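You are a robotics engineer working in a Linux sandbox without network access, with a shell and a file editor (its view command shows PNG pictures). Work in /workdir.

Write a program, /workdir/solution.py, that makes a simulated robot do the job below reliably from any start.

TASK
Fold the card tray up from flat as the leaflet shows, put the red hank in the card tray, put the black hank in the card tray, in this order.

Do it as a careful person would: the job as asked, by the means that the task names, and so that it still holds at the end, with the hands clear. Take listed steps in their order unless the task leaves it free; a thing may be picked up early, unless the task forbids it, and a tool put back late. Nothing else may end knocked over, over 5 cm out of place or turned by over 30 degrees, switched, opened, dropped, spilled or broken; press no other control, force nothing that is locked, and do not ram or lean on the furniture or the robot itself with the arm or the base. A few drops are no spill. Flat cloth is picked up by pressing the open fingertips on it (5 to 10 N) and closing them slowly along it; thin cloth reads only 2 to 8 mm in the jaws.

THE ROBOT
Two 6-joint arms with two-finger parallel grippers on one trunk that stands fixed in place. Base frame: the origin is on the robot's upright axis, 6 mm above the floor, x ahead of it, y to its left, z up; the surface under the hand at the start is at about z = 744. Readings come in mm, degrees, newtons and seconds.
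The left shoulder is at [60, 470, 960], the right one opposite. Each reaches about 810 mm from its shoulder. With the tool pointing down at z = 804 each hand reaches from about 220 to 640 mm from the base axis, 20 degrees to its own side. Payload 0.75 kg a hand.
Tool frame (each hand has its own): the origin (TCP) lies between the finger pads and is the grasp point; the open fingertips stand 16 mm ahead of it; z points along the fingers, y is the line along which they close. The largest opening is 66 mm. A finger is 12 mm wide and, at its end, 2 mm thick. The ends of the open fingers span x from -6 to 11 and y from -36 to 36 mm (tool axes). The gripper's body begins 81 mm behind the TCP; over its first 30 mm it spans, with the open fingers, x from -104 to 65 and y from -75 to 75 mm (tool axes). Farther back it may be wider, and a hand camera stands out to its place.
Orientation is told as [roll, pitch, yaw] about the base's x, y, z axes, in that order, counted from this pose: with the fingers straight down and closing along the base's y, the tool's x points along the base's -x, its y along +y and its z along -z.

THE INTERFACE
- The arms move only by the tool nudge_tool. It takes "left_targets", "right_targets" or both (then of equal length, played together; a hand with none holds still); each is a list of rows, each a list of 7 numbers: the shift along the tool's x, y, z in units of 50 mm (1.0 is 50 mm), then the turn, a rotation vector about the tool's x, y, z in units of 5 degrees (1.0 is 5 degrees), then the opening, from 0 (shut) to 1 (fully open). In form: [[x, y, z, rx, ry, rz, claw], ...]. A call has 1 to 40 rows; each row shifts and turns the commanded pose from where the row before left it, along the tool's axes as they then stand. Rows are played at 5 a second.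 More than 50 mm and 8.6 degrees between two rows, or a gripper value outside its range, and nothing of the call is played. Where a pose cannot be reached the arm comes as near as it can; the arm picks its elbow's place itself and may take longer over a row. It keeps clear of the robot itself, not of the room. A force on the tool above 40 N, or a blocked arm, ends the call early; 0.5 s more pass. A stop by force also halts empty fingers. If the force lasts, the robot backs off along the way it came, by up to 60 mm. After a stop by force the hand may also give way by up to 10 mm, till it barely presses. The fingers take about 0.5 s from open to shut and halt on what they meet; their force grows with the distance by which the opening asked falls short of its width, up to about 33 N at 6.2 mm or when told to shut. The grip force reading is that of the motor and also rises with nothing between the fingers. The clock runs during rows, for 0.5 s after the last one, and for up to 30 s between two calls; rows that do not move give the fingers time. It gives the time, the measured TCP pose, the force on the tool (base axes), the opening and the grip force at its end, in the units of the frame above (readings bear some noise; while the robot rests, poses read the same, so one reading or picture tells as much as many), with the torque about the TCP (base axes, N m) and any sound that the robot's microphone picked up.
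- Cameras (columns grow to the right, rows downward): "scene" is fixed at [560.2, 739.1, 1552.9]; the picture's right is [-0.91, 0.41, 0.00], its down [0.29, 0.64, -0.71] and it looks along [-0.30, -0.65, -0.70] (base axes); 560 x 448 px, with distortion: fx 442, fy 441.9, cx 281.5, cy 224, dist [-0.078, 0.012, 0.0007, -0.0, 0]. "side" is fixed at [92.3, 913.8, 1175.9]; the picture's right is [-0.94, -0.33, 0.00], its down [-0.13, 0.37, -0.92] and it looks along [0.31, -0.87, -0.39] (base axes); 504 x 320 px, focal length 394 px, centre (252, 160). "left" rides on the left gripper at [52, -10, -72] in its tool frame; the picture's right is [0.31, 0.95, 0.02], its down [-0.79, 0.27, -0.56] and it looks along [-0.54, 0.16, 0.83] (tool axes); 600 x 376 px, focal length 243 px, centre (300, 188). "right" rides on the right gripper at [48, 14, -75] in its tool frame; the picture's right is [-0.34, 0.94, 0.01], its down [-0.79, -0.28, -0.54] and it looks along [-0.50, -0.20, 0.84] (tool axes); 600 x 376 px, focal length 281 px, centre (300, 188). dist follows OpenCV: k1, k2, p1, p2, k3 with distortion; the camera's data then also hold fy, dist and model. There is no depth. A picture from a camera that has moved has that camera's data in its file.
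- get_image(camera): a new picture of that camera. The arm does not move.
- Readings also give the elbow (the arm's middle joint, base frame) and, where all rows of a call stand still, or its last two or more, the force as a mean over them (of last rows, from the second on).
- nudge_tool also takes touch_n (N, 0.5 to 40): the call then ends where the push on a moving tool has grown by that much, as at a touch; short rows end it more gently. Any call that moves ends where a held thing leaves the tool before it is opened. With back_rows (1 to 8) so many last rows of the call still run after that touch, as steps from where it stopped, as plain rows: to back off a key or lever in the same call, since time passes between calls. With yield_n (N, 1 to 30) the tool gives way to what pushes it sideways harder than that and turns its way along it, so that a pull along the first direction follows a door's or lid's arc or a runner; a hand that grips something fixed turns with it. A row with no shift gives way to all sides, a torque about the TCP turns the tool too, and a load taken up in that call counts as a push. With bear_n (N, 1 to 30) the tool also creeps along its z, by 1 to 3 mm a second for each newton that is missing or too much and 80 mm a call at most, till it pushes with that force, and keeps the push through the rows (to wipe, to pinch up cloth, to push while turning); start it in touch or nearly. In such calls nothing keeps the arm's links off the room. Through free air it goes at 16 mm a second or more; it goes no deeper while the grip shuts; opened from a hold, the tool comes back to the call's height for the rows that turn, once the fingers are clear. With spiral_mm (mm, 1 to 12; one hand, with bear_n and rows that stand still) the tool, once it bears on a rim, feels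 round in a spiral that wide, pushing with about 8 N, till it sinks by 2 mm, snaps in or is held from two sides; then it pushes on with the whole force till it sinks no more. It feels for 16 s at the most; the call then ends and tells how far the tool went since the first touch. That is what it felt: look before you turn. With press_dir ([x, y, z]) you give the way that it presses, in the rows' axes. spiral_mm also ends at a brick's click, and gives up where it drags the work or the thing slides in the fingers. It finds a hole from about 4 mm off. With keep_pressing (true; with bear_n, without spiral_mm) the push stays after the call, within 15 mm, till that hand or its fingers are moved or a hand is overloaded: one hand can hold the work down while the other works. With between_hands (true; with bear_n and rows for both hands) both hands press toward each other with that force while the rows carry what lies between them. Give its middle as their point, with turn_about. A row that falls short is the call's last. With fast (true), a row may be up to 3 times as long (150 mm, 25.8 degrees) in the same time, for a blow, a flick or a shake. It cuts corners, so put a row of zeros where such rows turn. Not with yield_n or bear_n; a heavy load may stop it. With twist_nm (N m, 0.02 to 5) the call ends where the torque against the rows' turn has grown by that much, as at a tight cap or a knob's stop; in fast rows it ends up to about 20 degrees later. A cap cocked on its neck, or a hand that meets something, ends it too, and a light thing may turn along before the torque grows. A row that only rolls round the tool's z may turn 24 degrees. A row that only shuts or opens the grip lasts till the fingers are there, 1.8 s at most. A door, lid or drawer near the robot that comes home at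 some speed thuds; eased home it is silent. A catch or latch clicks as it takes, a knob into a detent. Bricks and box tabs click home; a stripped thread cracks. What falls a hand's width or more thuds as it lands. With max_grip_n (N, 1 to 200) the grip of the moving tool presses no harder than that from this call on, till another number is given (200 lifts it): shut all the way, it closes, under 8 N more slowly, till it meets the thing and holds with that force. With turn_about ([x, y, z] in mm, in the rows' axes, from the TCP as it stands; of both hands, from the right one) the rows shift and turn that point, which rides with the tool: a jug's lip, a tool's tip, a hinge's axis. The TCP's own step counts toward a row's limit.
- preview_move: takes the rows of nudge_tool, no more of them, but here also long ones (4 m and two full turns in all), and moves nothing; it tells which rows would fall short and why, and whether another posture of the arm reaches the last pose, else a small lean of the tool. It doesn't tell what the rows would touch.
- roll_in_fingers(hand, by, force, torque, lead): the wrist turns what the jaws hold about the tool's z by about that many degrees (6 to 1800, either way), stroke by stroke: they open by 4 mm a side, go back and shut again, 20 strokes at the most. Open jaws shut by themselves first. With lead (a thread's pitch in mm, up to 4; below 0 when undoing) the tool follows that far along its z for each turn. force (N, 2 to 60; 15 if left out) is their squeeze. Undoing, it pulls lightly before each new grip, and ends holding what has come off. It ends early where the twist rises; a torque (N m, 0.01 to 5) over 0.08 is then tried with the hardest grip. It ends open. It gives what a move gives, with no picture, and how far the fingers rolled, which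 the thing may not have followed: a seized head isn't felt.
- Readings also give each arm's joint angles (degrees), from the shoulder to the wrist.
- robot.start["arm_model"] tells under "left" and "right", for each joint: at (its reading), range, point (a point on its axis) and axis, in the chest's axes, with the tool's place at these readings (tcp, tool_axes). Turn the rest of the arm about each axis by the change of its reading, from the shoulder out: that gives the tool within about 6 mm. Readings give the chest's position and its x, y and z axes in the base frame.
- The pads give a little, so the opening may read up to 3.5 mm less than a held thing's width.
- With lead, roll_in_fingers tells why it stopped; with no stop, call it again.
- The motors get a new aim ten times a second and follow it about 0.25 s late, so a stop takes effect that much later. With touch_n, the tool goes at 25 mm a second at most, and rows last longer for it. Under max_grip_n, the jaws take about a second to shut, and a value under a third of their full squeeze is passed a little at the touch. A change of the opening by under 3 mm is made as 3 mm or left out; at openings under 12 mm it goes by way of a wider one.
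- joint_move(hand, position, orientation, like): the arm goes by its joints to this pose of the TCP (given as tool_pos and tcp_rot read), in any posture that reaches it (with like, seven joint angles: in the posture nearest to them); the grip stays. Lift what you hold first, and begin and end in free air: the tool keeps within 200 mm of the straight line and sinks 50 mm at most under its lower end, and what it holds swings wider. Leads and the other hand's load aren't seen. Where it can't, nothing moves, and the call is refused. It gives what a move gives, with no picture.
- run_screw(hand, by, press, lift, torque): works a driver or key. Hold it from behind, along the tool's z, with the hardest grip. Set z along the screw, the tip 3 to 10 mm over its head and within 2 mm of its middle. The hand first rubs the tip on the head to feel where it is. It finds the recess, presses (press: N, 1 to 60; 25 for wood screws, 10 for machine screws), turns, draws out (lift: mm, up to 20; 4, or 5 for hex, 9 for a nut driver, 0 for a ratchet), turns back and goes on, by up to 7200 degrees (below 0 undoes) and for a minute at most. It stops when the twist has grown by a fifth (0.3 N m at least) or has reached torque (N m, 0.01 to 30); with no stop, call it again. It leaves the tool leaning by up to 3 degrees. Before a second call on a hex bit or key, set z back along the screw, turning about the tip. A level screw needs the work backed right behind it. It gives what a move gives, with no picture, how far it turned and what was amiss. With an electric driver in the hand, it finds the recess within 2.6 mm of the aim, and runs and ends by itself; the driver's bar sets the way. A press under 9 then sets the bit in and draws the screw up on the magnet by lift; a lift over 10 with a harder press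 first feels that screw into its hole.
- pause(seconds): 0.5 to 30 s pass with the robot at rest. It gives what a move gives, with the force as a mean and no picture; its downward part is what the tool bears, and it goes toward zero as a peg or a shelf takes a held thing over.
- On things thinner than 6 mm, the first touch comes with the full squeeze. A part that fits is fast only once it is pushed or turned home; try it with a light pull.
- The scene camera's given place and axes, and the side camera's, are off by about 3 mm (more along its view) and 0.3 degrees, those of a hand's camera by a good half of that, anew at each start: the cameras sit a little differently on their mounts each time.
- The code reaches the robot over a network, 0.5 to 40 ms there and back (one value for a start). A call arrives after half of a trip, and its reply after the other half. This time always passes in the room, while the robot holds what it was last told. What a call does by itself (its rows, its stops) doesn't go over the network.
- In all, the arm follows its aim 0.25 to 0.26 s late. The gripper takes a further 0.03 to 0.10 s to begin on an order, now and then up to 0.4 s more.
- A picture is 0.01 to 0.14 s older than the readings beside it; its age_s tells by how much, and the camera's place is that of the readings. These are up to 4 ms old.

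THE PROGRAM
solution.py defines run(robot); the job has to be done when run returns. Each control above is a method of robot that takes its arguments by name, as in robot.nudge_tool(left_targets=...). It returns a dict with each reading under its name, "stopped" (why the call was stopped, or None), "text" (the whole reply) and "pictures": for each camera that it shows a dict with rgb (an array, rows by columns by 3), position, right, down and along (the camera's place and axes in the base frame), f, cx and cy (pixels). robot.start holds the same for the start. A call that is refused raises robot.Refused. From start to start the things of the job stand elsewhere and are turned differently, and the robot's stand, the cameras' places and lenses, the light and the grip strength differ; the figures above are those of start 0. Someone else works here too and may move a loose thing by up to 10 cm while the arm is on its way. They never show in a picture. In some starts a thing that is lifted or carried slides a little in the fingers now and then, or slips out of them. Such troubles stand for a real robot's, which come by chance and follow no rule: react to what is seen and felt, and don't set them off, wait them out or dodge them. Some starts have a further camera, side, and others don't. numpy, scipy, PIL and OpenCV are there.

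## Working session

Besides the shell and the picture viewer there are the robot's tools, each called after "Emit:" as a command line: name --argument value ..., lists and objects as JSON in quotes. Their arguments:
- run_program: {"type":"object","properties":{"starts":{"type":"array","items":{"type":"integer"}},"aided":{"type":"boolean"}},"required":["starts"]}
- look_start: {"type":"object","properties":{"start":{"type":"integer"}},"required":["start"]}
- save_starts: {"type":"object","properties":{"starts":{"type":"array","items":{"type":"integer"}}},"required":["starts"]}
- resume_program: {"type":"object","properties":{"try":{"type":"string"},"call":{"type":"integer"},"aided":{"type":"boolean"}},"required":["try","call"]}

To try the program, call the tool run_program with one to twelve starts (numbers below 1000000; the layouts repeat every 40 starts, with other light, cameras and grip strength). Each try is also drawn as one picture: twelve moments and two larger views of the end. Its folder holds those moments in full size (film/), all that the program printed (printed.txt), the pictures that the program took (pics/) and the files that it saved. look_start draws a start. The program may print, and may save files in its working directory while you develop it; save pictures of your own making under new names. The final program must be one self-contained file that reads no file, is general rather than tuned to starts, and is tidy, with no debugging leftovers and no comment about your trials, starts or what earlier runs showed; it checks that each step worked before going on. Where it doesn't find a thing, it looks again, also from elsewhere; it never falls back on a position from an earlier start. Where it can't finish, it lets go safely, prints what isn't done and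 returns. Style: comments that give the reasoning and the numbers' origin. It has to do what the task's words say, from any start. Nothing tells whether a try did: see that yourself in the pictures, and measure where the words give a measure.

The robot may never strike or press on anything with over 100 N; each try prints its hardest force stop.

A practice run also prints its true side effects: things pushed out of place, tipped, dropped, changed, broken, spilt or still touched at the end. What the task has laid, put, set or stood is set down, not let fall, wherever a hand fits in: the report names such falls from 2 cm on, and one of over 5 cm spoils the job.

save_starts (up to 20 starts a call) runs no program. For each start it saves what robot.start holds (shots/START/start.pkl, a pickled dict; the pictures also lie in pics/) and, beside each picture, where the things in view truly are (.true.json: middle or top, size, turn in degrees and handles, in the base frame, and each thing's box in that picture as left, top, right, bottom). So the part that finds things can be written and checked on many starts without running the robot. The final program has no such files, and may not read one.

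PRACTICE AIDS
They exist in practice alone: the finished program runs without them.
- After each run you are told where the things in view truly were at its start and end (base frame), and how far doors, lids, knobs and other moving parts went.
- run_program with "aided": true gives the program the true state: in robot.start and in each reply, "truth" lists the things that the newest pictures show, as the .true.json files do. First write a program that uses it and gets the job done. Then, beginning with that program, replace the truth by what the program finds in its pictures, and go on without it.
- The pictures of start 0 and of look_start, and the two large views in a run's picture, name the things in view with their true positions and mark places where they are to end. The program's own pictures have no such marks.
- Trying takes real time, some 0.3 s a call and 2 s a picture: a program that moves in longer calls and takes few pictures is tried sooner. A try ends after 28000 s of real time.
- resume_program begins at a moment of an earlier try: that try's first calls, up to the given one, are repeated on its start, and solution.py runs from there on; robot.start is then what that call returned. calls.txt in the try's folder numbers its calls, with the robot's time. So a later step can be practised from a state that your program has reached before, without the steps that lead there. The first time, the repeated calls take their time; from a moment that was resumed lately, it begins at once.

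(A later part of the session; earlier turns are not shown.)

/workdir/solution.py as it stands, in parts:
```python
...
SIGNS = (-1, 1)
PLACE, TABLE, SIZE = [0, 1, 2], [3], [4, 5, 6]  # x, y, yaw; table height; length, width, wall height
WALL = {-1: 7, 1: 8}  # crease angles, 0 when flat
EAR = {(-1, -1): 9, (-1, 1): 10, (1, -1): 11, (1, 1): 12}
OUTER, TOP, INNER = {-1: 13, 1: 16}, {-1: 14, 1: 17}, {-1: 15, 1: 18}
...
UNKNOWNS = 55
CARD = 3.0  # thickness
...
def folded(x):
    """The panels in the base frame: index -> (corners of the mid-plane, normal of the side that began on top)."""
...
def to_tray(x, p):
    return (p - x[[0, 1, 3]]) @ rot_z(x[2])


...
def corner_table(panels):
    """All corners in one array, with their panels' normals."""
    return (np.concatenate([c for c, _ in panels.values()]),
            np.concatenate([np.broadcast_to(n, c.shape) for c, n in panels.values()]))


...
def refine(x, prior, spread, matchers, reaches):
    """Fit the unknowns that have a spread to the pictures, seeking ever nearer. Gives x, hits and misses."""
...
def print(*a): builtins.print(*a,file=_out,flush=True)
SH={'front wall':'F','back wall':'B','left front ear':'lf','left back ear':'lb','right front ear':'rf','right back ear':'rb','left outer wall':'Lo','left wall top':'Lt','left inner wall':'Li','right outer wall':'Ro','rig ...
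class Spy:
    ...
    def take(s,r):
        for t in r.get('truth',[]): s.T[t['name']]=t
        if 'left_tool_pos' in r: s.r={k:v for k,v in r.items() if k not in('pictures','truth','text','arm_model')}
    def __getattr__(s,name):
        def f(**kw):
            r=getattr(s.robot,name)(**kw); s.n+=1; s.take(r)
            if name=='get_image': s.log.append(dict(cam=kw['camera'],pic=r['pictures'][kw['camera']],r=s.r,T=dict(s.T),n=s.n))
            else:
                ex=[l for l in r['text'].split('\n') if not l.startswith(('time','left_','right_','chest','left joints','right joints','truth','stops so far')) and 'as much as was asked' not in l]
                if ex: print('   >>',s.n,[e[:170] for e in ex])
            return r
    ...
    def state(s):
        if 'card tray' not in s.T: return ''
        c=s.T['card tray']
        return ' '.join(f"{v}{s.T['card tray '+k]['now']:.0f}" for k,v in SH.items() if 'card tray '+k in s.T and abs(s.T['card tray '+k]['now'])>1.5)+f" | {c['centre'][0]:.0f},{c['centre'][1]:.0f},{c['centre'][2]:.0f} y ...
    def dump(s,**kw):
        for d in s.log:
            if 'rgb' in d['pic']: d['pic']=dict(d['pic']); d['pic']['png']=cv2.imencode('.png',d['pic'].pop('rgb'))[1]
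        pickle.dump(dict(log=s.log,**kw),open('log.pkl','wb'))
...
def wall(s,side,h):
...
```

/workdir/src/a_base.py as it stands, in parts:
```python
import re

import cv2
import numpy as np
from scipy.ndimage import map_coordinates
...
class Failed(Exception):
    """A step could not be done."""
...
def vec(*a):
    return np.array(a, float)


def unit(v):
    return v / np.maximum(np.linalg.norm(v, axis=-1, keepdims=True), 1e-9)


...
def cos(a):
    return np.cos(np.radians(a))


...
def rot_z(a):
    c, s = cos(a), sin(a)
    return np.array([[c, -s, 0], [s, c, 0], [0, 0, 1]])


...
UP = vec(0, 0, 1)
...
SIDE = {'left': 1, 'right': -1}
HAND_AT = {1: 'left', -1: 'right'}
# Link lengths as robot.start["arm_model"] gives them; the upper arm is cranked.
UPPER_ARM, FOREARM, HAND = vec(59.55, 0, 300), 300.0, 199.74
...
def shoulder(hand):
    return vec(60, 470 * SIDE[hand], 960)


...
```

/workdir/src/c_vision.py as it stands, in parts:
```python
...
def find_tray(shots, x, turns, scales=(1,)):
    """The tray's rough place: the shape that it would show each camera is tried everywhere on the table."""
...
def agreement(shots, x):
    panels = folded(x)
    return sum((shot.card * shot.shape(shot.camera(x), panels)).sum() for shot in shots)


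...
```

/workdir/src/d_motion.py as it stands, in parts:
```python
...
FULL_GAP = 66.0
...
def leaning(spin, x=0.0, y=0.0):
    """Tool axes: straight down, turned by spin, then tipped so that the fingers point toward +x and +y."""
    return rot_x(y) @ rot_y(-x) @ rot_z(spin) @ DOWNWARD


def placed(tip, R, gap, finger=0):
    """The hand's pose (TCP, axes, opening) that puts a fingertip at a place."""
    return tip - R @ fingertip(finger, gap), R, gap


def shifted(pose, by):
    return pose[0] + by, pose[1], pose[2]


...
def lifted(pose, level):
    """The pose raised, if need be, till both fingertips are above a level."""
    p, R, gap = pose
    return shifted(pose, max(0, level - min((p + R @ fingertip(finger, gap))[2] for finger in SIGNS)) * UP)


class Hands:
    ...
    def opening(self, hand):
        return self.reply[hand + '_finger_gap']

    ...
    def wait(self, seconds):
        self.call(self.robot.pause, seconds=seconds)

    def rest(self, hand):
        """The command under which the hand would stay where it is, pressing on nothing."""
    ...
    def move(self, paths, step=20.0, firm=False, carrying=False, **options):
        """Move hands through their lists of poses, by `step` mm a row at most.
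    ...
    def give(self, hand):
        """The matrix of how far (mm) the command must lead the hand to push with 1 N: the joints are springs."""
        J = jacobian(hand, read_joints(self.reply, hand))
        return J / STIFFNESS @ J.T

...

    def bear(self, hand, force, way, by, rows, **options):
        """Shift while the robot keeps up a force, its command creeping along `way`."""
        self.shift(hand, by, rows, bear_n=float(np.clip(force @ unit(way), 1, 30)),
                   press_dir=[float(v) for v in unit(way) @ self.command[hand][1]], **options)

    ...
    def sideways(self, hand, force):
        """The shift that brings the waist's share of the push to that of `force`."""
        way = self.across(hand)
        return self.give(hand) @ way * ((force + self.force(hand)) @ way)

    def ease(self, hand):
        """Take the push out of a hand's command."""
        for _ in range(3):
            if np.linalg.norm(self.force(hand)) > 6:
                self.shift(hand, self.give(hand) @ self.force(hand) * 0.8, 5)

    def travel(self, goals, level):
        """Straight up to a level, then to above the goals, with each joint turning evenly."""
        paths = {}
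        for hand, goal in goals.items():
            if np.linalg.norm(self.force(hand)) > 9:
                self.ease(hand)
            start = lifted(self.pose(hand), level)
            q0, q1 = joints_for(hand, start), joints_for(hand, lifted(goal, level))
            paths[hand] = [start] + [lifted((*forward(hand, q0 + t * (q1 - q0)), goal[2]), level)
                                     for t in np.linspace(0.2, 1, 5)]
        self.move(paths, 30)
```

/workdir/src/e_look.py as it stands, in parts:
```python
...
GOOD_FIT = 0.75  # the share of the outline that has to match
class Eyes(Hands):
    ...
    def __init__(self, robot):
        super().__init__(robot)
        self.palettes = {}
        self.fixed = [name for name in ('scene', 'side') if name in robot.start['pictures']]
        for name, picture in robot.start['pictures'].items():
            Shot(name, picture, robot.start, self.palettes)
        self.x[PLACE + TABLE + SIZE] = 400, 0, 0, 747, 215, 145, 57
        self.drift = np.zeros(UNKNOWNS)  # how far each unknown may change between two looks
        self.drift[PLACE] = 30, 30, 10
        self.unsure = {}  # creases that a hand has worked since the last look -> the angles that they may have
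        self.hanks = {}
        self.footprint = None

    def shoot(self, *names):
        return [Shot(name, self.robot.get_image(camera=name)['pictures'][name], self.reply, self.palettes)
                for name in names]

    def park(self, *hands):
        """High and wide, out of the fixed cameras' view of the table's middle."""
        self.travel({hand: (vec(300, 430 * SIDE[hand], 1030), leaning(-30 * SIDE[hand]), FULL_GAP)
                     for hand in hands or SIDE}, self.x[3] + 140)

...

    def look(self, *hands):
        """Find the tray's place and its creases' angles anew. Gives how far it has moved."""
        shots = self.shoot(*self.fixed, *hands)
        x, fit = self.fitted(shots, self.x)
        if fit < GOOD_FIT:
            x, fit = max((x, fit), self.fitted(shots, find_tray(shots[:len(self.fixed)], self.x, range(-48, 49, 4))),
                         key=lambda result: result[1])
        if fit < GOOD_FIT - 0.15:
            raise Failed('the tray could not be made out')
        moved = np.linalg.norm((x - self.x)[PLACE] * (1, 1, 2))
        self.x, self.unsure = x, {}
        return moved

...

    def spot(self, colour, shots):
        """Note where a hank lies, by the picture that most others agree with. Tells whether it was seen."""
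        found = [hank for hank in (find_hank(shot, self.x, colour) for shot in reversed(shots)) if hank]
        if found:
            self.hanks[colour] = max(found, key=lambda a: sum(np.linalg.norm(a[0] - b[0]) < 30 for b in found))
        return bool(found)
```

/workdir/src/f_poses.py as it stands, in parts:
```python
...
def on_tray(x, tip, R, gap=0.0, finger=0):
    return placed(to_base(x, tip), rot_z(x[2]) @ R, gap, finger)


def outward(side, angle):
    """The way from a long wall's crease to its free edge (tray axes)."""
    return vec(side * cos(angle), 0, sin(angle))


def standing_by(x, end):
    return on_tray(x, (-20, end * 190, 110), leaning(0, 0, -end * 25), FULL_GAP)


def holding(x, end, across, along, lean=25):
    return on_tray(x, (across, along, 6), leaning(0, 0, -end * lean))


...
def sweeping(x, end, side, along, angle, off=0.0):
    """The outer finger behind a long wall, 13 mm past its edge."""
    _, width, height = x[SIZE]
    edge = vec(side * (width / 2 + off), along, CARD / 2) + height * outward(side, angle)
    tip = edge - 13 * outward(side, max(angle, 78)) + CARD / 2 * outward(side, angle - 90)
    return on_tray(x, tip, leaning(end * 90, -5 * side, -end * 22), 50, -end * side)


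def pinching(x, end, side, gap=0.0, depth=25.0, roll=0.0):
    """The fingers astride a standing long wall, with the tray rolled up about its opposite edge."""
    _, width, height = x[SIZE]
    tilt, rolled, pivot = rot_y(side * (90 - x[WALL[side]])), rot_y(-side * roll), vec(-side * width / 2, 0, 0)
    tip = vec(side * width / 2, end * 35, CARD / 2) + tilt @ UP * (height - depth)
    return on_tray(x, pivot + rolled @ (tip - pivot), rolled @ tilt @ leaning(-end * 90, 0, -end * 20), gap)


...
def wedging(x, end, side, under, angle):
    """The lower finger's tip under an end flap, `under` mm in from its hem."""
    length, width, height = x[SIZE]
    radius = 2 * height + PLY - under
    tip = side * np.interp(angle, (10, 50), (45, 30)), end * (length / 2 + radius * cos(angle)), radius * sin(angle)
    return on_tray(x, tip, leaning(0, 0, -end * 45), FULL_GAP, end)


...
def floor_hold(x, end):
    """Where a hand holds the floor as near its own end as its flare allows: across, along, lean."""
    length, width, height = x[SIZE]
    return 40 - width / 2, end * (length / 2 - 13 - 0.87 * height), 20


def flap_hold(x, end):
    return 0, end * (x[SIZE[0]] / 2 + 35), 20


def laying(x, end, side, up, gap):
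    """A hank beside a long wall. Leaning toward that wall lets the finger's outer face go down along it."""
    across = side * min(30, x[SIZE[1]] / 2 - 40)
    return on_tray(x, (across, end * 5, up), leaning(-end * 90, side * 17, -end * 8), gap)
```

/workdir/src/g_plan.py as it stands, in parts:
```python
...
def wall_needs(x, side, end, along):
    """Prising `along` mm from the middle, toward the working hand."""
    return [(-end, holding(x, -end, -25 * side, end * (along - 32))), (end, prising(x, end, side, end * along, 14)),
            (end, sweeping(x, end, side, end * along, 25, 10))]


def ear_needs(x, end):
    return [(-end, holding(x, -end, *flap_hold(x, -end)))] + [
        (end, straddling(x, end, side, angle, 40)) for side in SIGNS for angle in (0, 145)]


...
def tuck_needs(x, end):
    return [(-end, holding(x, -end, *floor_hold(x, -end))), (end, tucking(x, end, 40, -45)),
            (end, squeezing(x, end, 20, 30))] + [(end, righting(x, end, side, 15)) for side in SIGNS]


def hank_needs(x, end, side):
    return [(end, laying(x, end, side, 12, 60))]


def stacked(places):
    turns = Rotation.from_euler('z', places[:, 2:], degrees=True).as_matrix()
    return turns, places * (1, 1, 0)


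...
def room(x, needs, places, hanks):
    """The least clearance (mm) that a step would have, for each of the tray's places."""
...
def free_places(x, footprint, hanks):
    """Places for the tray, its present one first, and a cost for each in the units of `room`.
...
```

```bash
cd /workdir && python - <<'E'
s=open('src/e_look.py').read()
a=s.index('    def look(self'); b=s.index('    def spot(')
s=s[:a]+'''    def expect(self, crease, angle):
        """A hand works this crease: the next look tries all its angles, and favours this one."""
        self.x[crease], self.drift[crease] = angle, 4
        self.unsure.append(crease)

    def look(self, hand):
        """Find the tray's place and its creases' angles anew. Gives how far it has moved."""
        shots = self.shoot('scene', hand)
        x, fit = self.fitted(shots, self.x)
        if fit < GOOD_FIT:
            shots += self.shoot(*self.fixed[1:], HAND_AT[-SIDE[hand]])
            found = find_tray([shot for shot in shots if shot.name in self.fixed], self.x, range(-48, 49, 4))
            x, fit = max(self.fitted(shots, self.x), self.fitted(shots, found), key=lambda result: result[1])
        if fit < GOOD_FIT - 0.15:
            raise Failed('the tray could not be made out')
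        moved = np.linalg.norm((x - self.x)[PLACE] * (1, 1, 2))
        self.x, self.unsure = x, []
        return moved

    def fitted(self, shots, x):
        matchers, expected = [(match_outline, shot) for shot in shots], x
        x = refine(x, x, self.drift * (np.arange(UNKNOWNS) < 3), matchers, (14, 7))[0]
        for crease in sorted(set(self.unsure)) * min(2, len(set(self.unsure))):
            trials = np.tile(x, (32, 1))
            trials[:, crease] = np.arange(-8, 120, 4)
            x = max(trials, key=lambda trial: agreement(shots, trial) - 2 * abs(trial - expected)[crease])
        return refine(x, x, self.drift, matchers, (9, 5, 4))

'''+s[b:]
s=s.replace("self.unsure = {}  # creases that a hand has worked since the last look -> the angles that they may have","self.unsure = []  # creases that a hand has worked since the last look")
open('src/e_look.py','w').write(s)
s=open('src/f_poses.py').read()
a=s.index('def standing_by'); b=s.index('def holding')
s=s[:a]+'''def standing_by(x, end):
    tip = vec(np.clip(x[0] - 40, 320, 400), x[1] + end * 200, x[3] + 120)
    return placed(tip, leaning(0, 0, -end * 25), FULL_GAP)


'''+s[b:]
a=s.index('def laying')
s=s[:a]+'''def laying(x, end, side, gap):
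    """A hank beside a long wall. Leaning toward that wall lets the finger's outer face go down along it."""
    across = side * min(gap / 2 + 6, x[SIZE[1]] / 2 - gap / 2 - 17)
    return on_tray(x, (across, 0, 12), leaning(-end * 90, side * 17, -end * 8), gap)


def grasping(x, end, hank, spin, lean):
    """The open fingers on either side of a hank's waist, leaning toward the shoulder."""
    middle, heading = hank
    R = leaning(heading + spin, *lean * unit(middle - shoulder(HAND_AT[end])[:2]))
    return lifted(placed(vec(*middle, x[3]), R, FULL_GAP), x[3] + 5)


'''
open('src/f_poses.py','w').write(s)
s=open('src/g_plan.py').read()
s=s.replace("(end, sweeping(x, end, side, end * along, 25, 10))]","(end, sweeping(x, end, side, end * along, 25, 10)), (end, sweeping(x, end, side, end * along, 140))]")
s=s.replace("laying(x, end, side, 12, 60)","laying(x, end, side, 48)")
s=s.replace('''def stacked''','''def reach_needs(x):
    return [need for end in SIGNS for need in ear_needs(x, end) + tuck_needs(x, end)]


def stacked''')
open('src/g_plan.py','w').write(s)
E
cat > src/h_fold.py <<'E'
# ---------------------------------------------------------------- folding
# A crease that is held for some seconds keeps about 0.6 of its angle, and none goes past 140 degrees. So walls
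# and ears are overbent to 140 and then stand at nearly 85 by themselves.

WALL_UP, EAR_IN, FLAP_UP = 68, 58, 28  # the least angles at which the next step works
HOLD_FORCE = 22  # with it the tray withstands a push of about 11 N


class Folder(Eyes):
    """Folds the tray as the leaflet shows: long walls, ears, end flaps up, end flaps over and in."""

    def __init__(self, robot):
        super().__init__(robot)
        self.locked = set()  # the ends whose tabs have clicked home

    def level(self):
        """The height at which the fingertips clear the tray."""
        height = self.x[SIZE[2]] * (2 if set(self.unsure) & set(OUTER.values()) else 1)
        return max(self.x[3] + height, corner_table(folded(self.x))[0][:, 2].max()) + 20

    def go(self, end, pose, rows, step, **options):
        """Move a hand through the poses that a pose function gives for each row of arguments."""
        self.move({HAND_AT[end]: [pose(self.x, end, *row) for row in rows]}, step, **options)

    def stand_by(self, *ends):
        self.travel({HAND_AT[end]: standing_by(self.x, end) for end in ends}, self.level())

    def approach(self, end, pose, *row):
        """Hover over a pose and look from there: someone may have moved the tray meanwhile."""
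        self.travel({HAND_AT[end]: pose(self.x, end, *row)}, self.level())
        if self.look(HAND_AT[end]) > 25:
            raise Failed('the tray has moved')

    def make_room(self, needs, options):
        """Choose how to do a step, the earlier option the rather, and draw the tray to where there is room for it."""
        hanks = list(self.hanks.values())
        places, cost = free_places(self.x, self.footprint, hanks)
        grips = [(end, side) for side in SIGNS for end in SIGNS if self.x[WALL[side]] > WALL_UP]

        def worth(needs):  # 4 mm of room are needed, and up to 15 are welcome
            mm = room(self.x, needs, places, hanks)
            return np.minimum(mm - 4, 0) + 0.2 * np.minimum(mm, 15)

        ways = np.array([worth(lambda x: needs(x, *option)) - 0.05 * k for k, option in enumerate(options)])
        best = 0
        if grips:
            handles = np.array([worth(lambda x: [(end, pinching(x, end, side, 44))]) for end, side in grips])
            handles = np.minimum(handles, handles[:, :1])
            score = ways.max(0) + 0.25 * worth(reach_needs) * (len(self.locked) < 2) - cost
            score[1:] += np.minimum(handles.max(0), 0)[1:] - 3
            best = score.argmax()
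            if best:
                self.draw(*grips[handles[:, best].argmax()], places[best])
        return options[ways[:, best].argmax()]

    def pinch(self, end, side):
        self.go(end, pinching, [(side, 44, -15), (side, 44, 10), (side, 20)] + [(side, 0)] * 4, 10)
        if not 0.8 < self.opening(HAND_AT[end]) < 6:
            raise Failed('the long wall is not between the fingers')

    def unpinch(self, end, side):
        self.ease(HAND_AT[end])
        self.go(end, pinching, [(side, 30), (side, 30), (side, 40, -20)], 10)

    def draw(self, end, side, place):
        """Draw the tray over the table by a standing wall."""
        self.stand_by(-end)
        self.approach(end, pinching, side, 44)
        self.pinch(end, side)
        self.x[PLACE] = place
        self.go(end, pinching, [(side, 0)], 8)
        self.unpinch(end, side)
        self.stand_by(end)
        self.look(HAND_AT[end])

    def holds(self, hand):
        return hand + '_still pressing with' in self.reply and self.force(hand)[2] > HOLD_FORCE / 2

    def hold(self, end, across, along, lean=25, brace=0.0):
        """Press the card down with shut fingers, and lean against a coming push with `brace` N across the tray."""
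        hand = HAND_AT[end]
        if self.holds(hand) and np.linalg.norm(to_tray(self.x, self.tip(hand)) - (across, along, 0)) < 20:
            return
        if end * (along - to_tray(self.x, self.tip(HAND_AT[-end]))[1]) < 130 or self.holds(HAND_AT[-end]):
            self.stand_by(-end)
        self.approach(end, holding, across, along, lean)
        self.go(end, holding, [(across, along, lean)], 12)
        way = self.give(hand) @ -UP
        self.bear(hand, -HOLD_FORCE * UP, way, 0 * UP, 8)
        self.bear(hand, -HOLD_FORCE * UP, way, self.sideways(hand, rot_z(self.x[2])[:, 0] * brace), 8,
                  keep_pressing=True)
        if not self.holds(hand) or to_tray(self.x, self.tip(hand))[2] > 12:
            raise Failed('the tray is not held down')

    def raise_wall(self, *sides):
        side, end, along = self.make_room(
            wall_needs, [(side, end, along) for side in sides for along in (45, 70, 20, -5, -30) for end in SIGNS])
        for tries in range(7):
            if self.x[WALL[side]] < 20 or self.unsure:
                self.hold(-end, -25 * side, end * (along - 32), brace=7 * side)
                self.approach(end, prising, side, end * along, 14)
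            if self.x[WALL[side]] >= 20:  # a fingertip fits behind the edge
                break
            self.prise(end, side, end * along)
        else:
            raise Failed('the edge of the long wall would not lift')
        self.hold(-end, -10 * side, end * (along - 75), brace=3 * side)
        self.sweep(end, side, end * along)
        self.stand_by(end)
        self.look(HAND_AT[end])

    def prise(self, end, side, along):
        """Lift a wall's edge by friction: push it toward its crease, and carry it up along its arc.

        A finger cannot get under card that lies flat. The first lift breaks the stiff crease; the wall then
        rests at some degrees, and the next lift has a better hold and goes higher.
        """
        hand, finger, height, start = HAND_AT[end], -end * side, self.x[SIZE[2]], max(0, self.x[WALL[side]])
        push, goal = (10, 24) if start < 4 else (6, 50)

        def way(angle):
            return rot_z(self.x[2]) @ outward(side, angle)

        def press(angle, by, rows):
            # The robot keeps up the push in the arm's upright plane; `sideways` sees to the rest.
            force = -(push - 2) * way(angle)
            force -= self.across(hand) * (force @ self.across(hand))
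            self.bear(hand, force, force, by, rows)

        self.go(end, prising, [(side, along, 14, 8)], 12)
        self.go(end, prising, [(side, along, 6, 0), (side, along, 0, -1)], 4)
        edge = self.tip(hand, finger)
        self.expect(WALL[side], start)
        self.shift(hand, self.give(hand) @ (-2 * UP - 2 * way(0)), 4)
        self.shift(hand, self.sideways(hand, -push * way(0)), 6)
        press(0, 0 * UP, 4)
        crease, angle = self.tip(hand, finger) - height * way(start), start
        for k in range(12 if (edge - self.tip(hand, finger)) @ way(0) < 15 else 0):
            # Some 3.5 N bend the crease, and the first 5 mm of a rise are lost in the joints' friction.
            load = self.sideways(hand, 3.5 * way(angle + 94) - push * way(angle + 4))
            press(angle + 4, 8 * way(angle + 94) + 5 * UP * (k == 0) + load, 5)
            arm = self.tip(hand, finger) - crease
            angle = np.degrees(np.arctan2(arm[2], arm @ way(0)))
            if arm @ way(angle) < 0.9 * height:  # slipped over the edge
                break
            if angle > goal:
                self.wait(4)
                back = height * (way(angle / 2) - way(angle)) - 5 * UP
                angle /= 2
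                self.shift(hand, back + self.sideways(hand, -push * way(angle)), 10)
                self.shift(hand, self.sideways(hand, 0 * UP) + 4 * way(angle), 8)
                break
        self.move({hand: [shifted(self.pose(hand), 12 * way(angle) + 5 * UP)]}, 5)

    def sweep(self, end, side, along):
        """Overbend a long wall whose edge is off the table."""
        start = min(self.x[WALL[side]], 80)
        self.approach(end, sweeping, side, along, start, 10)
        self.go(end, sweeping, [(side, along, start, 10)], 12)
        self.go(end, sweeping, [(side, along, start), (side, along, start + 12)], 6)
        self.expect(WALL[side], 83)
        for ear in (EAR[side, -1], EAR[side, 1]):
            self.drift[ear] = 4
        for angle in (*np.arange(start + 26, 110, 17), 120, 135, 141, 142):
            self.go(end, sweeping, [(side, along, angle)], 5, firm=True)
        self.wait(8)
        self.go(end, sweeping, [(side, along, 110), (side, along, 80, 8)], 8)

    def turn_ear(self, end, side):
        """Turn an ear in between the fingers. Merely pushed, it would fold its wall instead."""
        hand, height = HAND_AT[end], self.x[SIZE[2]]
        self.make_room(ear_needs, [(end,)])
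        self.hold(-end, *flap_hold(self.x, -end))
        start = np.clip(self.x[EAR[side, end]], 0, 90)
        self.approach(end, straddling, side, start, 48)
        self.expect(EAR[side, end], start)
        self.go(end, straddling, [(side, start, 48, height + 15), (side, start, 48, height - 10), (side, start, 20)]
                + [(side, angle, 6) for angle in start + np.arange(0, 46, 15)], 10)
        self.go(end, straddling, [(side, angle, 6) for angle in np.linspace(start + 45, 120, 6)[1:]], 10)
        self.go(end, straddling, [(side, 135, 6)], 8)
        self.go(end, straddling, [(side, 142, 0)] * 3, 8)
        if self.opening(hand) > 0.8:
            self.expect(EAR[side, end], 82)
            self.wait(5)
        self.go(end, straddling, [(side, 140, 14), (side, 135, 14), (side, 120, 18), (side, 100, 24), (side, 85, 30),
                                  (side, 85, 30, height + 25), (side, 85, FULL_GAP, height + 50)], 12)
        self.look(hand)

    def raise_flap(self, end):
        """One hand rolls the tray up by a long wall, so that a finger of the other gets under the flap's hem."""
        hand, other = HAND_AT[end], HAND_AT[-end]
        side = self.make_room(flap_needs, [(end, side) for side in SIGNS])[1]
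        self.travel({hand: wedging(self.x, end, side, -15, 4)}, self.level())
        self.approach(-end, pinching, side, 44)
        self.pinch(-end, side)
        self.go(end, wedging, [(side, -15, 4)], 12)
        self.x[WALL[side]] = 86
        self.expect(OUTER[end], 40)
        self.go(-end, pinching, [(side, 0, 25, roll) for roll in (0, 8, 16)], 8)
        self.go(end, wedging, [(side, 16, 5)], 8)
        self.go(-end, pinching, [(side, 0, 25, roll) for roll in (8, 0)], 8)
        self.shift(other, self.give(other) @ UP * -16, 5)
        self.go(end, wedging, [(side, 22, angle) for angle in range(12, 93, 10)], 8)
        self.wait(5)
        self.go(end, wedging, [(side, 22, 70), (side, 22, 55), (side, 22, 42), (side, -25, 42)], 10)
        self.unpinch(-end, side)
        self.stand_by(end)
        self.look(hand)

    def close_end(self, end):
        """Stand the flap up, roll its inner wall over the ears, and squeeze till the tabs click into the floor."""
        hand, height = HAND_AT[end], self.x[SIZE[2]]
        self.make_room(tuck_needs, [(end,)])
        self.hold(-end, *floor_hold(self.x, -end))
        for side in SIGNS:
            # The ear of a wall that leans out by over 10 degrees sticks up, and jams the inner wall.
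            if self.x[WALL[side]] < 85 and not self.locked:
                self.approach(end, righting, side, 22)
                self.go(end, righting, [(side, 12 + height * cos(self.x[WALL[side]]))], 12)
                self.go(end, righting, [(side, 0)], 5)
                self.go(end, righting, [(side, 0)] * 2, 5, firm=True)
                self.wait(2)
                self.go(end, righting, [(side, 14)], 5)
        outer, folded_by = self.x[OUTER[end]], self.x[TOP[end]] + self.x[INNER[end]]
        entry = outer - 14, outer - 104 + folded_by, height + 8
        self.approach(end, tucking, *entry)
        self.go(end, tucking, [entry], 12)
        for crease in (OUTER[end], TOP[end], INNER[end]):
            self.expect(crease, 50)
        self.go(end, tucking, [(a, a - 85) for a in np.linspace(outer + 3, 88, 4)] + [(91, 20), (91, 45)], 10)
        self.go(end, tucking, [(89, 65, 41)], 6)
        self.clicks = 0
        # The finger slides toward the crease as it pushes, so that the ears are pressed down, not inward.
        for row in ((85, 80, 38), (85, 95, 34), (85, 110, 30), (86, 125, 28), (88, 145, 30), (89, 150, height - 12)):
            self.go(end, tucking, [(*row, True)], 6)
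            if np.linalg.norm(self.force(hand)) > 28:
                raise Failed('the inner wall jams')
        # The tabs scrape over the floor for the last 20 degrees, and only slide if the fingers rise meanwhile.
        for row in ((20, 24), (22, 19), (24, 14), (25, 10), (25, 0), (25, 0)):
            self.go(end, squeezing, [row], 1)
        for up in (25, 21, 17, 13):  # a light grip, stroking down, draws the tabs into their slots
            if self.clicks < 2:
                self.go(end, squeezing, [(up, 0)], 1, max_grip_n=8)
        self.ease(hand)
        self.open(hand, 18)
        self.go(end, squeezing, [(25, 18), (height + 20, 24)], 8)
        if self.clicks:
            for crease in (OUTER[end], TOP[end], INNER[end]):
                self.expect(crease, 90)
        self.stand_by(end)
        self.look(hand)
        if self.x[OUTER[end]] > 80 and self.x[TOP[end]] + self.x[INNER[end]] > 160:
            self.locked.add(end)


E
cat > src/i_pack.py <<'E'
# ---------------------------------------------------------------- the whole job

class Packer(Folder):
    """Folds the tray and lays the hanks in it."""

    def __init__(self, robot):
        super().__init__(robot)
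        self.packed = {}  # colour -> where that hank lies in the tray (tray axes)

    def seek(self, colour):
        """Find a hank: with the hands out of the way, then from close over each part of the table."""
        self.park()
        if self.spot(colour, self.shoot(*self.fixed, *SIDE)):
            return
        for x, y, spin in ((330, 250, 0), (450, 420, 90), (330, 480, 0), (380, 60, 90)):
            for hand, end in SIDE.items():
                self.travel({hand: placed(vec(x, end * y, self.x[3] + 190), leaning(-end * spin), FULL_GAP)},
                            self.level())
                seen = self.spot(colour, self.shoot(hand))
                self.park(hand)
                if seen:
                    return
        raise Failed(f'the {colour} hank is nowhere to be seen')

    def in_tray(self, colour):
        """Note a hank as packed if it was last seen inside the walls."""
        place = to_tray(self.x, vec(*self.hanks[colour][0], 0))
        if abs(place[0]) < self.x[SIZE[1]] / 2 - 15 and abs(place[1]) < self.x[SIZE[0]] / 2 - 25:
            self.packed[colour] = place
            del self.hanks[colour]
        return colour in self.packed

    def pack(self, colour):
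        self.seek(colour)
        self.look('left')
        if self.in_tray(colour):
            return
        end = 1 if self.hanks[colour][0][1] > 0 else -1
        hand = HAND_AT[end]
        sides = [-1 if place[0] > 0 else 1 for place in self.packed.values()] or [1, -1]
        side = self.make_room(hank_needs, [(end, side) for side in sides])[1]
        self.pick(end, colour)
        width = self.opening(hand)
        self.travel({hand: laying(self.x, end, side, width)[:2] + (0,)}, self.level(), carrying=True)
        if self.look(HAND_AT[-end]) > 8:
            self.travel({hand: laying(self.x, end, side, width)[:2] + (0,)}, self.level(), carrying=True)
        goal = laying(self.x, end, side, width)[:2] + (0,)
        self.move({hand: [shifted(goal, 28 * UP)]}, 10, carrying=True)
        for touch in (6, 10):  # the first touch may be no more than a brush against the wall
            if self.pose(hand)[0][2] > goal[0][2] + 6:
                self.move({hand: [goal]}, 5, carrying=True, touch_n=touch)
        self.open(hand, width + 12)
        self.back_out(hand)
        self.travel({hand: on_tray(self.x, (0, 0, 150), leaning(-end * 90, 0, -end * 8), FULL_GAP)}, self.level())
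        self.look(hand)
        if not (self.spot(colour, self.shoot(hand)) and self.in_tray(colour)):
            raise Failed(f'the {colour} hank is not seen in the tray')

    def pick(self, end, colour):
        hand = HAND_AT[end]

        def grip():
            poses = [grasping(self.x, end, self.hanks[colour], spin, lean) for lean in (0, 10, 20, 30) for spin in (0, 180)]
            # Upright if that is in reach, and with the bulkier side of the hand away from the leaflet.
            leaflet = unit(self.footprint.mean(0) + (280, 0) - self.hanks[colour][0])
            return max(poses, key=lambda pose: min(15, room(self.x, lambda x: [(end, pose)], np.zeros((1, 3)), [])[0])
                       - 100 * pose[1][2, 2] + pose[1][:2, 0] @ leaflet)

        for _ in range(3):
            before, pose = self.hanks[colour][0], grip()
            self.travel({hand: pose}, self.x[3] + 125)
            if not self.spot(colour, self.shoot(hand)):
                raise Failed(f'the {colour} hank is not where it was seen')
            if np.linalg.norm(self.hanks[colour][0] - before) < 20:
                break
        self.travel({hand: grip()}, self.x[3] + 45)
        self.move({hand: [grip()]}, 6, touch_n=8)
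        self.open(hand, 0)
        if not 25 < self.opening(hand) < 60 or self.tip(hand)[2] > self.x[3] + 22:
            self.open(hand, FULL_GAP)
            raise Failed(f'the {colour} hank is not between the fingers')

    def back_out(self, hand):
        """Out along the fingers: they taper, so that way they catch on nothing."""
        pose = self.pose(hand)
        rise = np.clip(self.level() - self.tip(hand)[2], 0, 60)
        self.move({hand: [shifted(pose, pose[1][:, 2] * rise / min(pose[1][2, 2], -0.7))]}, 10)

    def let_go(self):
        """After a mishap: stop pushing, set down what is carried, and take the hands off the work."""
        for hand in sorted(SIDE, key=self.holds):
            with suppress(Failed, self.robot.Refused):
                self.ease(hand)
                if self.gap[hand] == 0 and self.opening(hand) > 25:
                    drop = self.tip(hand)[2] - self.x[3] - 6
                    self.move({hand: [shifted(self.pose(hand), -drop * UP)]}, 5, touch_n=8)
                if self.opening(hand) > self.gap[hand] + 0.8:
                    self.open(hand, self.opening(hand) + 14)
                self.back_out(hand)
            with suppress(Failed, self.robot.Refused):
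                self.stand_by(SIDE[hand])

    def to_do(self):
        """The steps that are left, by what was last seen, in the leaflet's and the task's order."""
        x, steps = self.x, []
        if self.footprint is None:
            steps.append(('find the blank', self.survey, ()))
        flat = [side for side in SIGNS if x[WALL[side]] < WALL_UP]
        if flat:
            begun = [side for side in flat if x[WALL[side]] > 4]
            steps.append((f'raise {len(flat)} long wall(s)', self.raise_wall, begun or flat))
        ends = [end for end in (1, -1) if end not in self.locked]
        steps += [(f'turn in the {HAND_AT[end]} {name} ear', self.turn_ear, (end, side)) for end in ends
                  for side, name in ((-1, 'front'), (1, 'back')) if x[EAR[side, end]] < EAR_IN and x[OUTER[end]] < 15]
        steps += [(f'raise the {HAND_AT[end]} flap', self.raise_flap, (end,)) for end in ends if x[OUTER[end]] < FLAP_UP]
        steps += [(f'close the {HAND_AT[end]} end', self.close_end, (end,)) for end in reversed(ends)]
        return steps + [(f'put the {colour} hank in', self.pack, (colour,))
                        for colour in ('red', 'black') if colour not in self.packed]

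    def work(self):
        """Do the first step that is left, over and over. Each ends with a look, so one that failed comes again."""
        tries, upset = Counter(), False
        while self.to_do() and tries[self.to_do()[0][0]] < 5:
            tries[self.to_do()[0][0]] += 1
            try:
                if upset and self.footprint is not None:
                    self.park()
                    self.look('left')
                upset = False
                _, step, arguments = self.to_do()[0]
                step(*arguments)
            except (Failed, self.robot.Refused) as why:
                print(f'While trying to {self.to_do()[0][0]}: {why}')
                upset = True
                self.let_go()
        if self.to_do():
            self.let_go()
            print('Not done: ' + '; '.join(what for what, _, _ in self.to_do()))
        with suppress(Failed, self.robot.Refused):
            self.park()


def run(robot):
    Packer(robot).work()
E
python - <<'E'
s=open('/workdir/src/a_base.py').read()
s=s.replace('import re\n','import re\nfrom collections import Counter\nfrom contextlib import suppress\n',1)
open('/workdir/src/a_base.py','w').write(s)
s=open('/workdir/src/d_motion.py').read()
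s=s.replace('def travel(self, goals, level):','def travel(self, goals, level, **options):').replace('self.move(paths, 30)','self.move(paths, 30, **options)')
s=s.replace('''    def bear(self''','''    def open(self, hand, gap):
        """Only the fingers move, with their full force."""
        self.gap[hand] = min(gap, FULL_GAP)
        self.shift(hand, 0 * UP, 3, max_grip_n=200)

    def bear(self''')
open('/workdir/src/d_motion.py','w').write(s)
s=open('/workdir/src/f_poses.py').read()
s=s.replace('''"""The outer finger behind a long wall, 13 mm past its edge."""''','''"""The outer finger behind a long wall, reaching far enough past its edge for the wall to lag a little."""''')
s=s.replace('''    tip = edge - 13 * outward(side, max(angle, 78)) + CARD / 2 * outward(side, angle - 90)
''','''    past = np.interp(angle, (20, 35, 70, 95), (14, 19, 19, 13))
    tip = edge - past * outward(side, max(angle, 78)) + CARD / 2 * outward(side, angle - 90)
''')
open('/workdir/src/f_poses.py','w').write(s)
E
cat > dev/trace.py <<'E'

# ======== dev harness (logs only)
import builtins,pickle,time,traceback
np.set_printoptions(precision=0,suppress=True,linewidth=200)
_out=open('out.txt','w'); _t0=time.time()
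def print(*a): builtins.print(*a,file=_out,flush=True)
def I(v): return '['+' '.join(f'{a:.0f}' for a in np.ravel(v))+']'
SH={'front wall':('F',7),'back wall':('B',8),'left front ear':('lf',10),'left back ear':('lb',12),'right front ear':('rf',9),'right back ear':('rb',11),'left outer wall':('Lo',16),'left wall top':('Lt',17),'left inner wall':('Li',18),'right outer wall':('Ro',13),'right wall top':('Rt',14),'right inner wall':('Ri',15)}
class Spy:
    def __init__(s,robot):
        s.robot=robot; s.Refused=robot.Refused; s.start=robot.start; s.T={}; s.log=[]; s.n=N0; s.take(s.start); s.last={}
    def take(s,r):
        for t in r.pop('truth',[]): s.T[t['name']]=t
        if 'left_tool_pos' in r: s.r={k:v for k,v in r.items() if k not in('pictures','truth','text','arm_model')}
    def __getattr__(s,name):
        def f(**kw):
            r=getattr(s.robot,name)(**kw); s.n+=1; s.take(r)
            if name=='get_image':
                p=dict(r['pictures'][kw['camera']]); p['png']=cv2.imencode('.png',p.pop('rgb'))[1]
                s.log.append(dict(cam=kw['camera'],pic=p,r=s.r,T=dict(s.T),n=s.n,x=s.w.x.copy()))
            else:
                ex=[l for l in r['text'].split('\n') if not l.startswith(('time','left_','right_','chest','left joints','right joints','truth','stops so far')) and 'as much as was asked' not in l]
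                if ex: print('   >>',s.n,[e.replace('approached as far as the arm can','')[:150] for e in ex])
            return r
        return f
    def state(s,full=False):
        if 'card tray' not in s.T: return ''
        c=s.T['card tray']; now={v:round(s.T['card tray '+k]['now']) for k,(v,i) in SH.items() if 'card tray '+k in s.T}
        now['|']=f"{c['centre'][0]:.0f},{c['centre'][1]:.0f} y{(c['yaw']+180)%180-90:.0f}"+(f" t{c['tilt']}" if c['tilt'] else '')
        o=' '.join(f'{k}{v}' for k,v in now.items() if (v if full else v!=s.last.get(k,0))); s.last=now
        return o
class Traced(Packer):
    def note(s,tag,h): print(f' {s.robot.n} {h[0]} {tag}',I(to_tray(s.x,s.tip(h))),'f'+I(s.force(h)@rot_z(s.x[2])),f'g{s.opening(h):.1f}',s.robot.state())
    def go(s,end,pose,rows,step,**k):
        try: Packer.go(s,end,pose,rows,step,**k)
        finally: g=pose(s.x,end,*rows[-1]); s.note(pose.__name__[:5]+I(rows[-1])+' e'+I((s.pose(HAND_AT[end])[0]-g[0])@rot_z(s.x[2])),HAND_AT[end])
    def shift(s,h,by,rows,**k):
        try: Packer.shift(s,h,by,rows,**k)
        finally: s.note('bear' if 'bear_n' in k else 'shift',h)
    def fitted(s,shots,x):
        r=Packer.fitted(s,shots,x); s.fits.append(round(r[1],2)); return r
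    def look(s,h):
        s.fits=[]
        try: return Packer.look(s,h)
        finally: print(f'look {s.robot.n}',s.fits,I(s.x[:3]),' '.join(f'{v}{s.x[i]:.0f}' for v,i in SH.values() if abs(s.x[i])>.5),' TRUE',s.robot.state(True))
    def spot(s,c,shots):
        r=Packer.spot(s,c,shots); t=s.robot.T.get(c+' hank')
        print('spot',s.robot.n,c,r and (I(s.hanks[c][0]),round(s.hanks[c][1])%180),t and (I(t['centre']),t['yaw']%180,t['tilt'])); return r
    def make_room(s,needs,options):
        r=Packer.make_room(s,needs,options); print('room',needs.__name__,r,I(room(s.x,lambda x:needs(x,*r),s.x[None,PLACE],list(s.hanks.values())))); return r
def _wrap(name):
    def f(s,*a):
        if name in _TOP: SNAPS[s.robot.n]=pickle.dumps({k:v for k,v in s.__dict__.items() if k not in('robot','reply')})
        print(f"== {name}{I(np.hstack(a)) if a and name not in('pack','pick') else a} call {s.robot.n} t={s.reply['time']:.0f} real={time.time()-_t0:.0f}")
        if name==STOP: raise KeyboardInterrupt
        getattr(Packer,name)(s,*a)
        if name=='survey': print('   ',s.x[:7].round(1).tolist(),s.x[43:].round(1).tolist(),s.robot.T.get('card tray'))
    setattr(Traced,name,f)
_TOP=('survey','raise_wall','turn_ear','raise_flap','close_end','pack'); SNAPS={}
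for _n in _TOP+('draw','prise','sweep','pick','let_go'): _wrap(_n)
def run(robot):
    spy=Spy(robot); spy.start.setdefault('pictures',{})
    try:
        w=spy.w=Traced(spy)
        if SNAP: w.__dict__.update(pickle.loads(SNAP))
        experiment(w) if 'experiment' in globals() else w.work()
        print(f"END call {spy.n} t={w.reply['time']:.0f} real={time.time()-_t0:.0f}",spy.state(True))
    except KeyboardInterrupt: pass
    except Exception: print(traceback.format_exc())
    finally: pickle.dump(dict(log=spy.log),open('log.pkl','wb')); pickle.dump(SNAPS,open('snaps.pkl','wb'))
E
cat > mk.py <<'E'
"""python mk.py [stop=STEP] [from=RUN:CALL] [x=dev/file.py] [final]"""
import sys,glob,pickle
o=dict(a.split('=') if '=' in a else (a,1) for a in sys.argv[1:])
s=''.join(open(f).read() for f in sorted(glob.glob('/workdir/src/*.py')))
if 'final' not in o:
    snap,n=None,0
    if 'from' in o:
        r,n=o['from'].split(':'); n=int(n); snap=pickle.load(open(f'/workdir/runs/{r}/snaps.pkl','rb'))[n]
    s+=f"\nN0={n}; STOP={o.get('stop')!r}; SNAP={snap!r}\n"+open('/workdir/dev/trace.py').read()
    if 'x' in o: s+=open(o['x']).read()
compile(s,'s','exec'); open('/workdir/solution.py','w').write(s)
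E
python mk.py && python -m pyflakes solution.py 2>/dev/null | head; wc -l solution.py
```

```text
1424 solution.py
```

Emit:
run_program --starts '[0]' --aided true

```text
start 0: the program ran to its end; ended at 794 s after 471 calls; force stops 0; side effects: none; picture: runs/048_start0/film.png
truly, at the start (base frame, mm): card tray middle [456.0, -8.0, 746.0], turned -98.0 degrees; red hank middle [319.0, 414.0, 756.0], turned -129.0 degrees; card tray inside top [460.0, -9.0, 747.0], turned -98.0 degrees; black hank middle [429.0, -391.0, 756.0], turned -161.0 degrees; card tray left front ear middle [376.0, 134.0, 746.0], turned to 0.0 degrees (shut 90.0, open 0.0); card tray left inner wall middle [482.0, 181.0, 746.0], turned to 0.0 degrees (shut 90.0, open 0.0); card tray left wall top middle [478.0, 151.0, 746.0], turned to 0.0 degrees (shut 90.0, open 0.0); card tray left outer wall middle [473.0, 120.0, 746.0], turned to 0.0 degrees (shut 90.0, open 0.0); card tray front wall middle [357.0, 5.0, 746.0], turned to 0.0 degrees (shut 90.0, open 0.0); card tray right front ear middle [340.0, -124.0, 746.0], turned to 0.0 degrees (shut 90.0, open 0.0); card tray left back ear middle [571.0, 108.0, 746.0], turned to 0.0 degrees (shut 90.0, open 0.0); card tray right outer wall middle [438.0, -137.0, 746.0], turned to 0.0 degrees (shut 90.0, open 0.0); card tray right wall top middle [434.0, -168.0, 746.0], turned to 0.0 degrees (shut 90.0, open 0.0); card tray right inner wall middle [430.0, -198.0, 746.0], turned to 0.0 degrees (shut 90.0, open 0.0); card tray back wall middle [555.0, -22.0, 746.0], turned to 0.0 degrees (shut 90.0, open 0.0); card tray right back ear middle [536.0, -151.0, 746.0], turned to 0.0 degrees (shut 90.0, open 0.0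)
truly, at the end (base frame, mm): card tray middle [407.0, -5.0, 746.0], turned -91.0 degrees; red hank middle [319.0, 414.0, 756.0], turned -129.0 degrees; card tray inside top [411.0, -5.0, 747.0], turned -91.0 degrees; black hank middle [429.0, -391.0, 756.0], turned -161.0 degrees; card tray right wall top middle [405.0, -103.0, 802.0], turned to 79.9 degrees (shut 90.0, open 0.0); card tray left wall top middle [409.0, 94.0, 802.0], turned to 80.7 degrees (shut 90.0, open 0.0); card tray left outer wall middle [409.0, 97.0, 774.0], turned to 89.6 degrees (shut 90.0, open 0.0); card tray right inner wall middle [405.0, -99.0, 775.0], turned to 99.2 degrees (shut 90.0, open 0.0); card tray left inner wall middle [409.0, 90.0, 775.0], turned to 98.5 degrees (shut 90.0, open 0.0)
truly, parts that move: card tray left front ear turns from 90 (shut) to 0 (open) degrees: 0 at the start, -22.6 to 141.2 on the way, 89.6 at the end; card tray left inner wall turns from 90 (shut) to 0 (open) degrees: 0 at the start, 0 to 110 on the way, 98.5 at the end; card tray left wall top turns from 90 (shut) to 0 (open) degrees: 0 at the start, 0 to 98.6 on the way, 80.7 at the end; card tray left outer wall turns from 90 (shut) to 0 (open) degrees: 0 at the start, 0 to 90.5 on the way, 89.6 at the end; card tray front wall turns from 90 (shut) to 0 (open) degrees: 0 at the start, 0 to 144.3 on the way, 89.3 at the end; card tray right front ear turns from 90 (shut) to 0 (open) degrees: 0 at the start, -22.6 to 141 on the way, 89.6 at the end; card tray left back ear turns from 90 (shut) to 0 (open) degrees: 0 at the start, -17.8 to 138.8 on the way, 89.6 at the end; card tray right outer wall turns from 90 (shut) to 0 (open) degrees: 0 at the start, 0 to 90.7 on the way, 89.6 at the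 end
```

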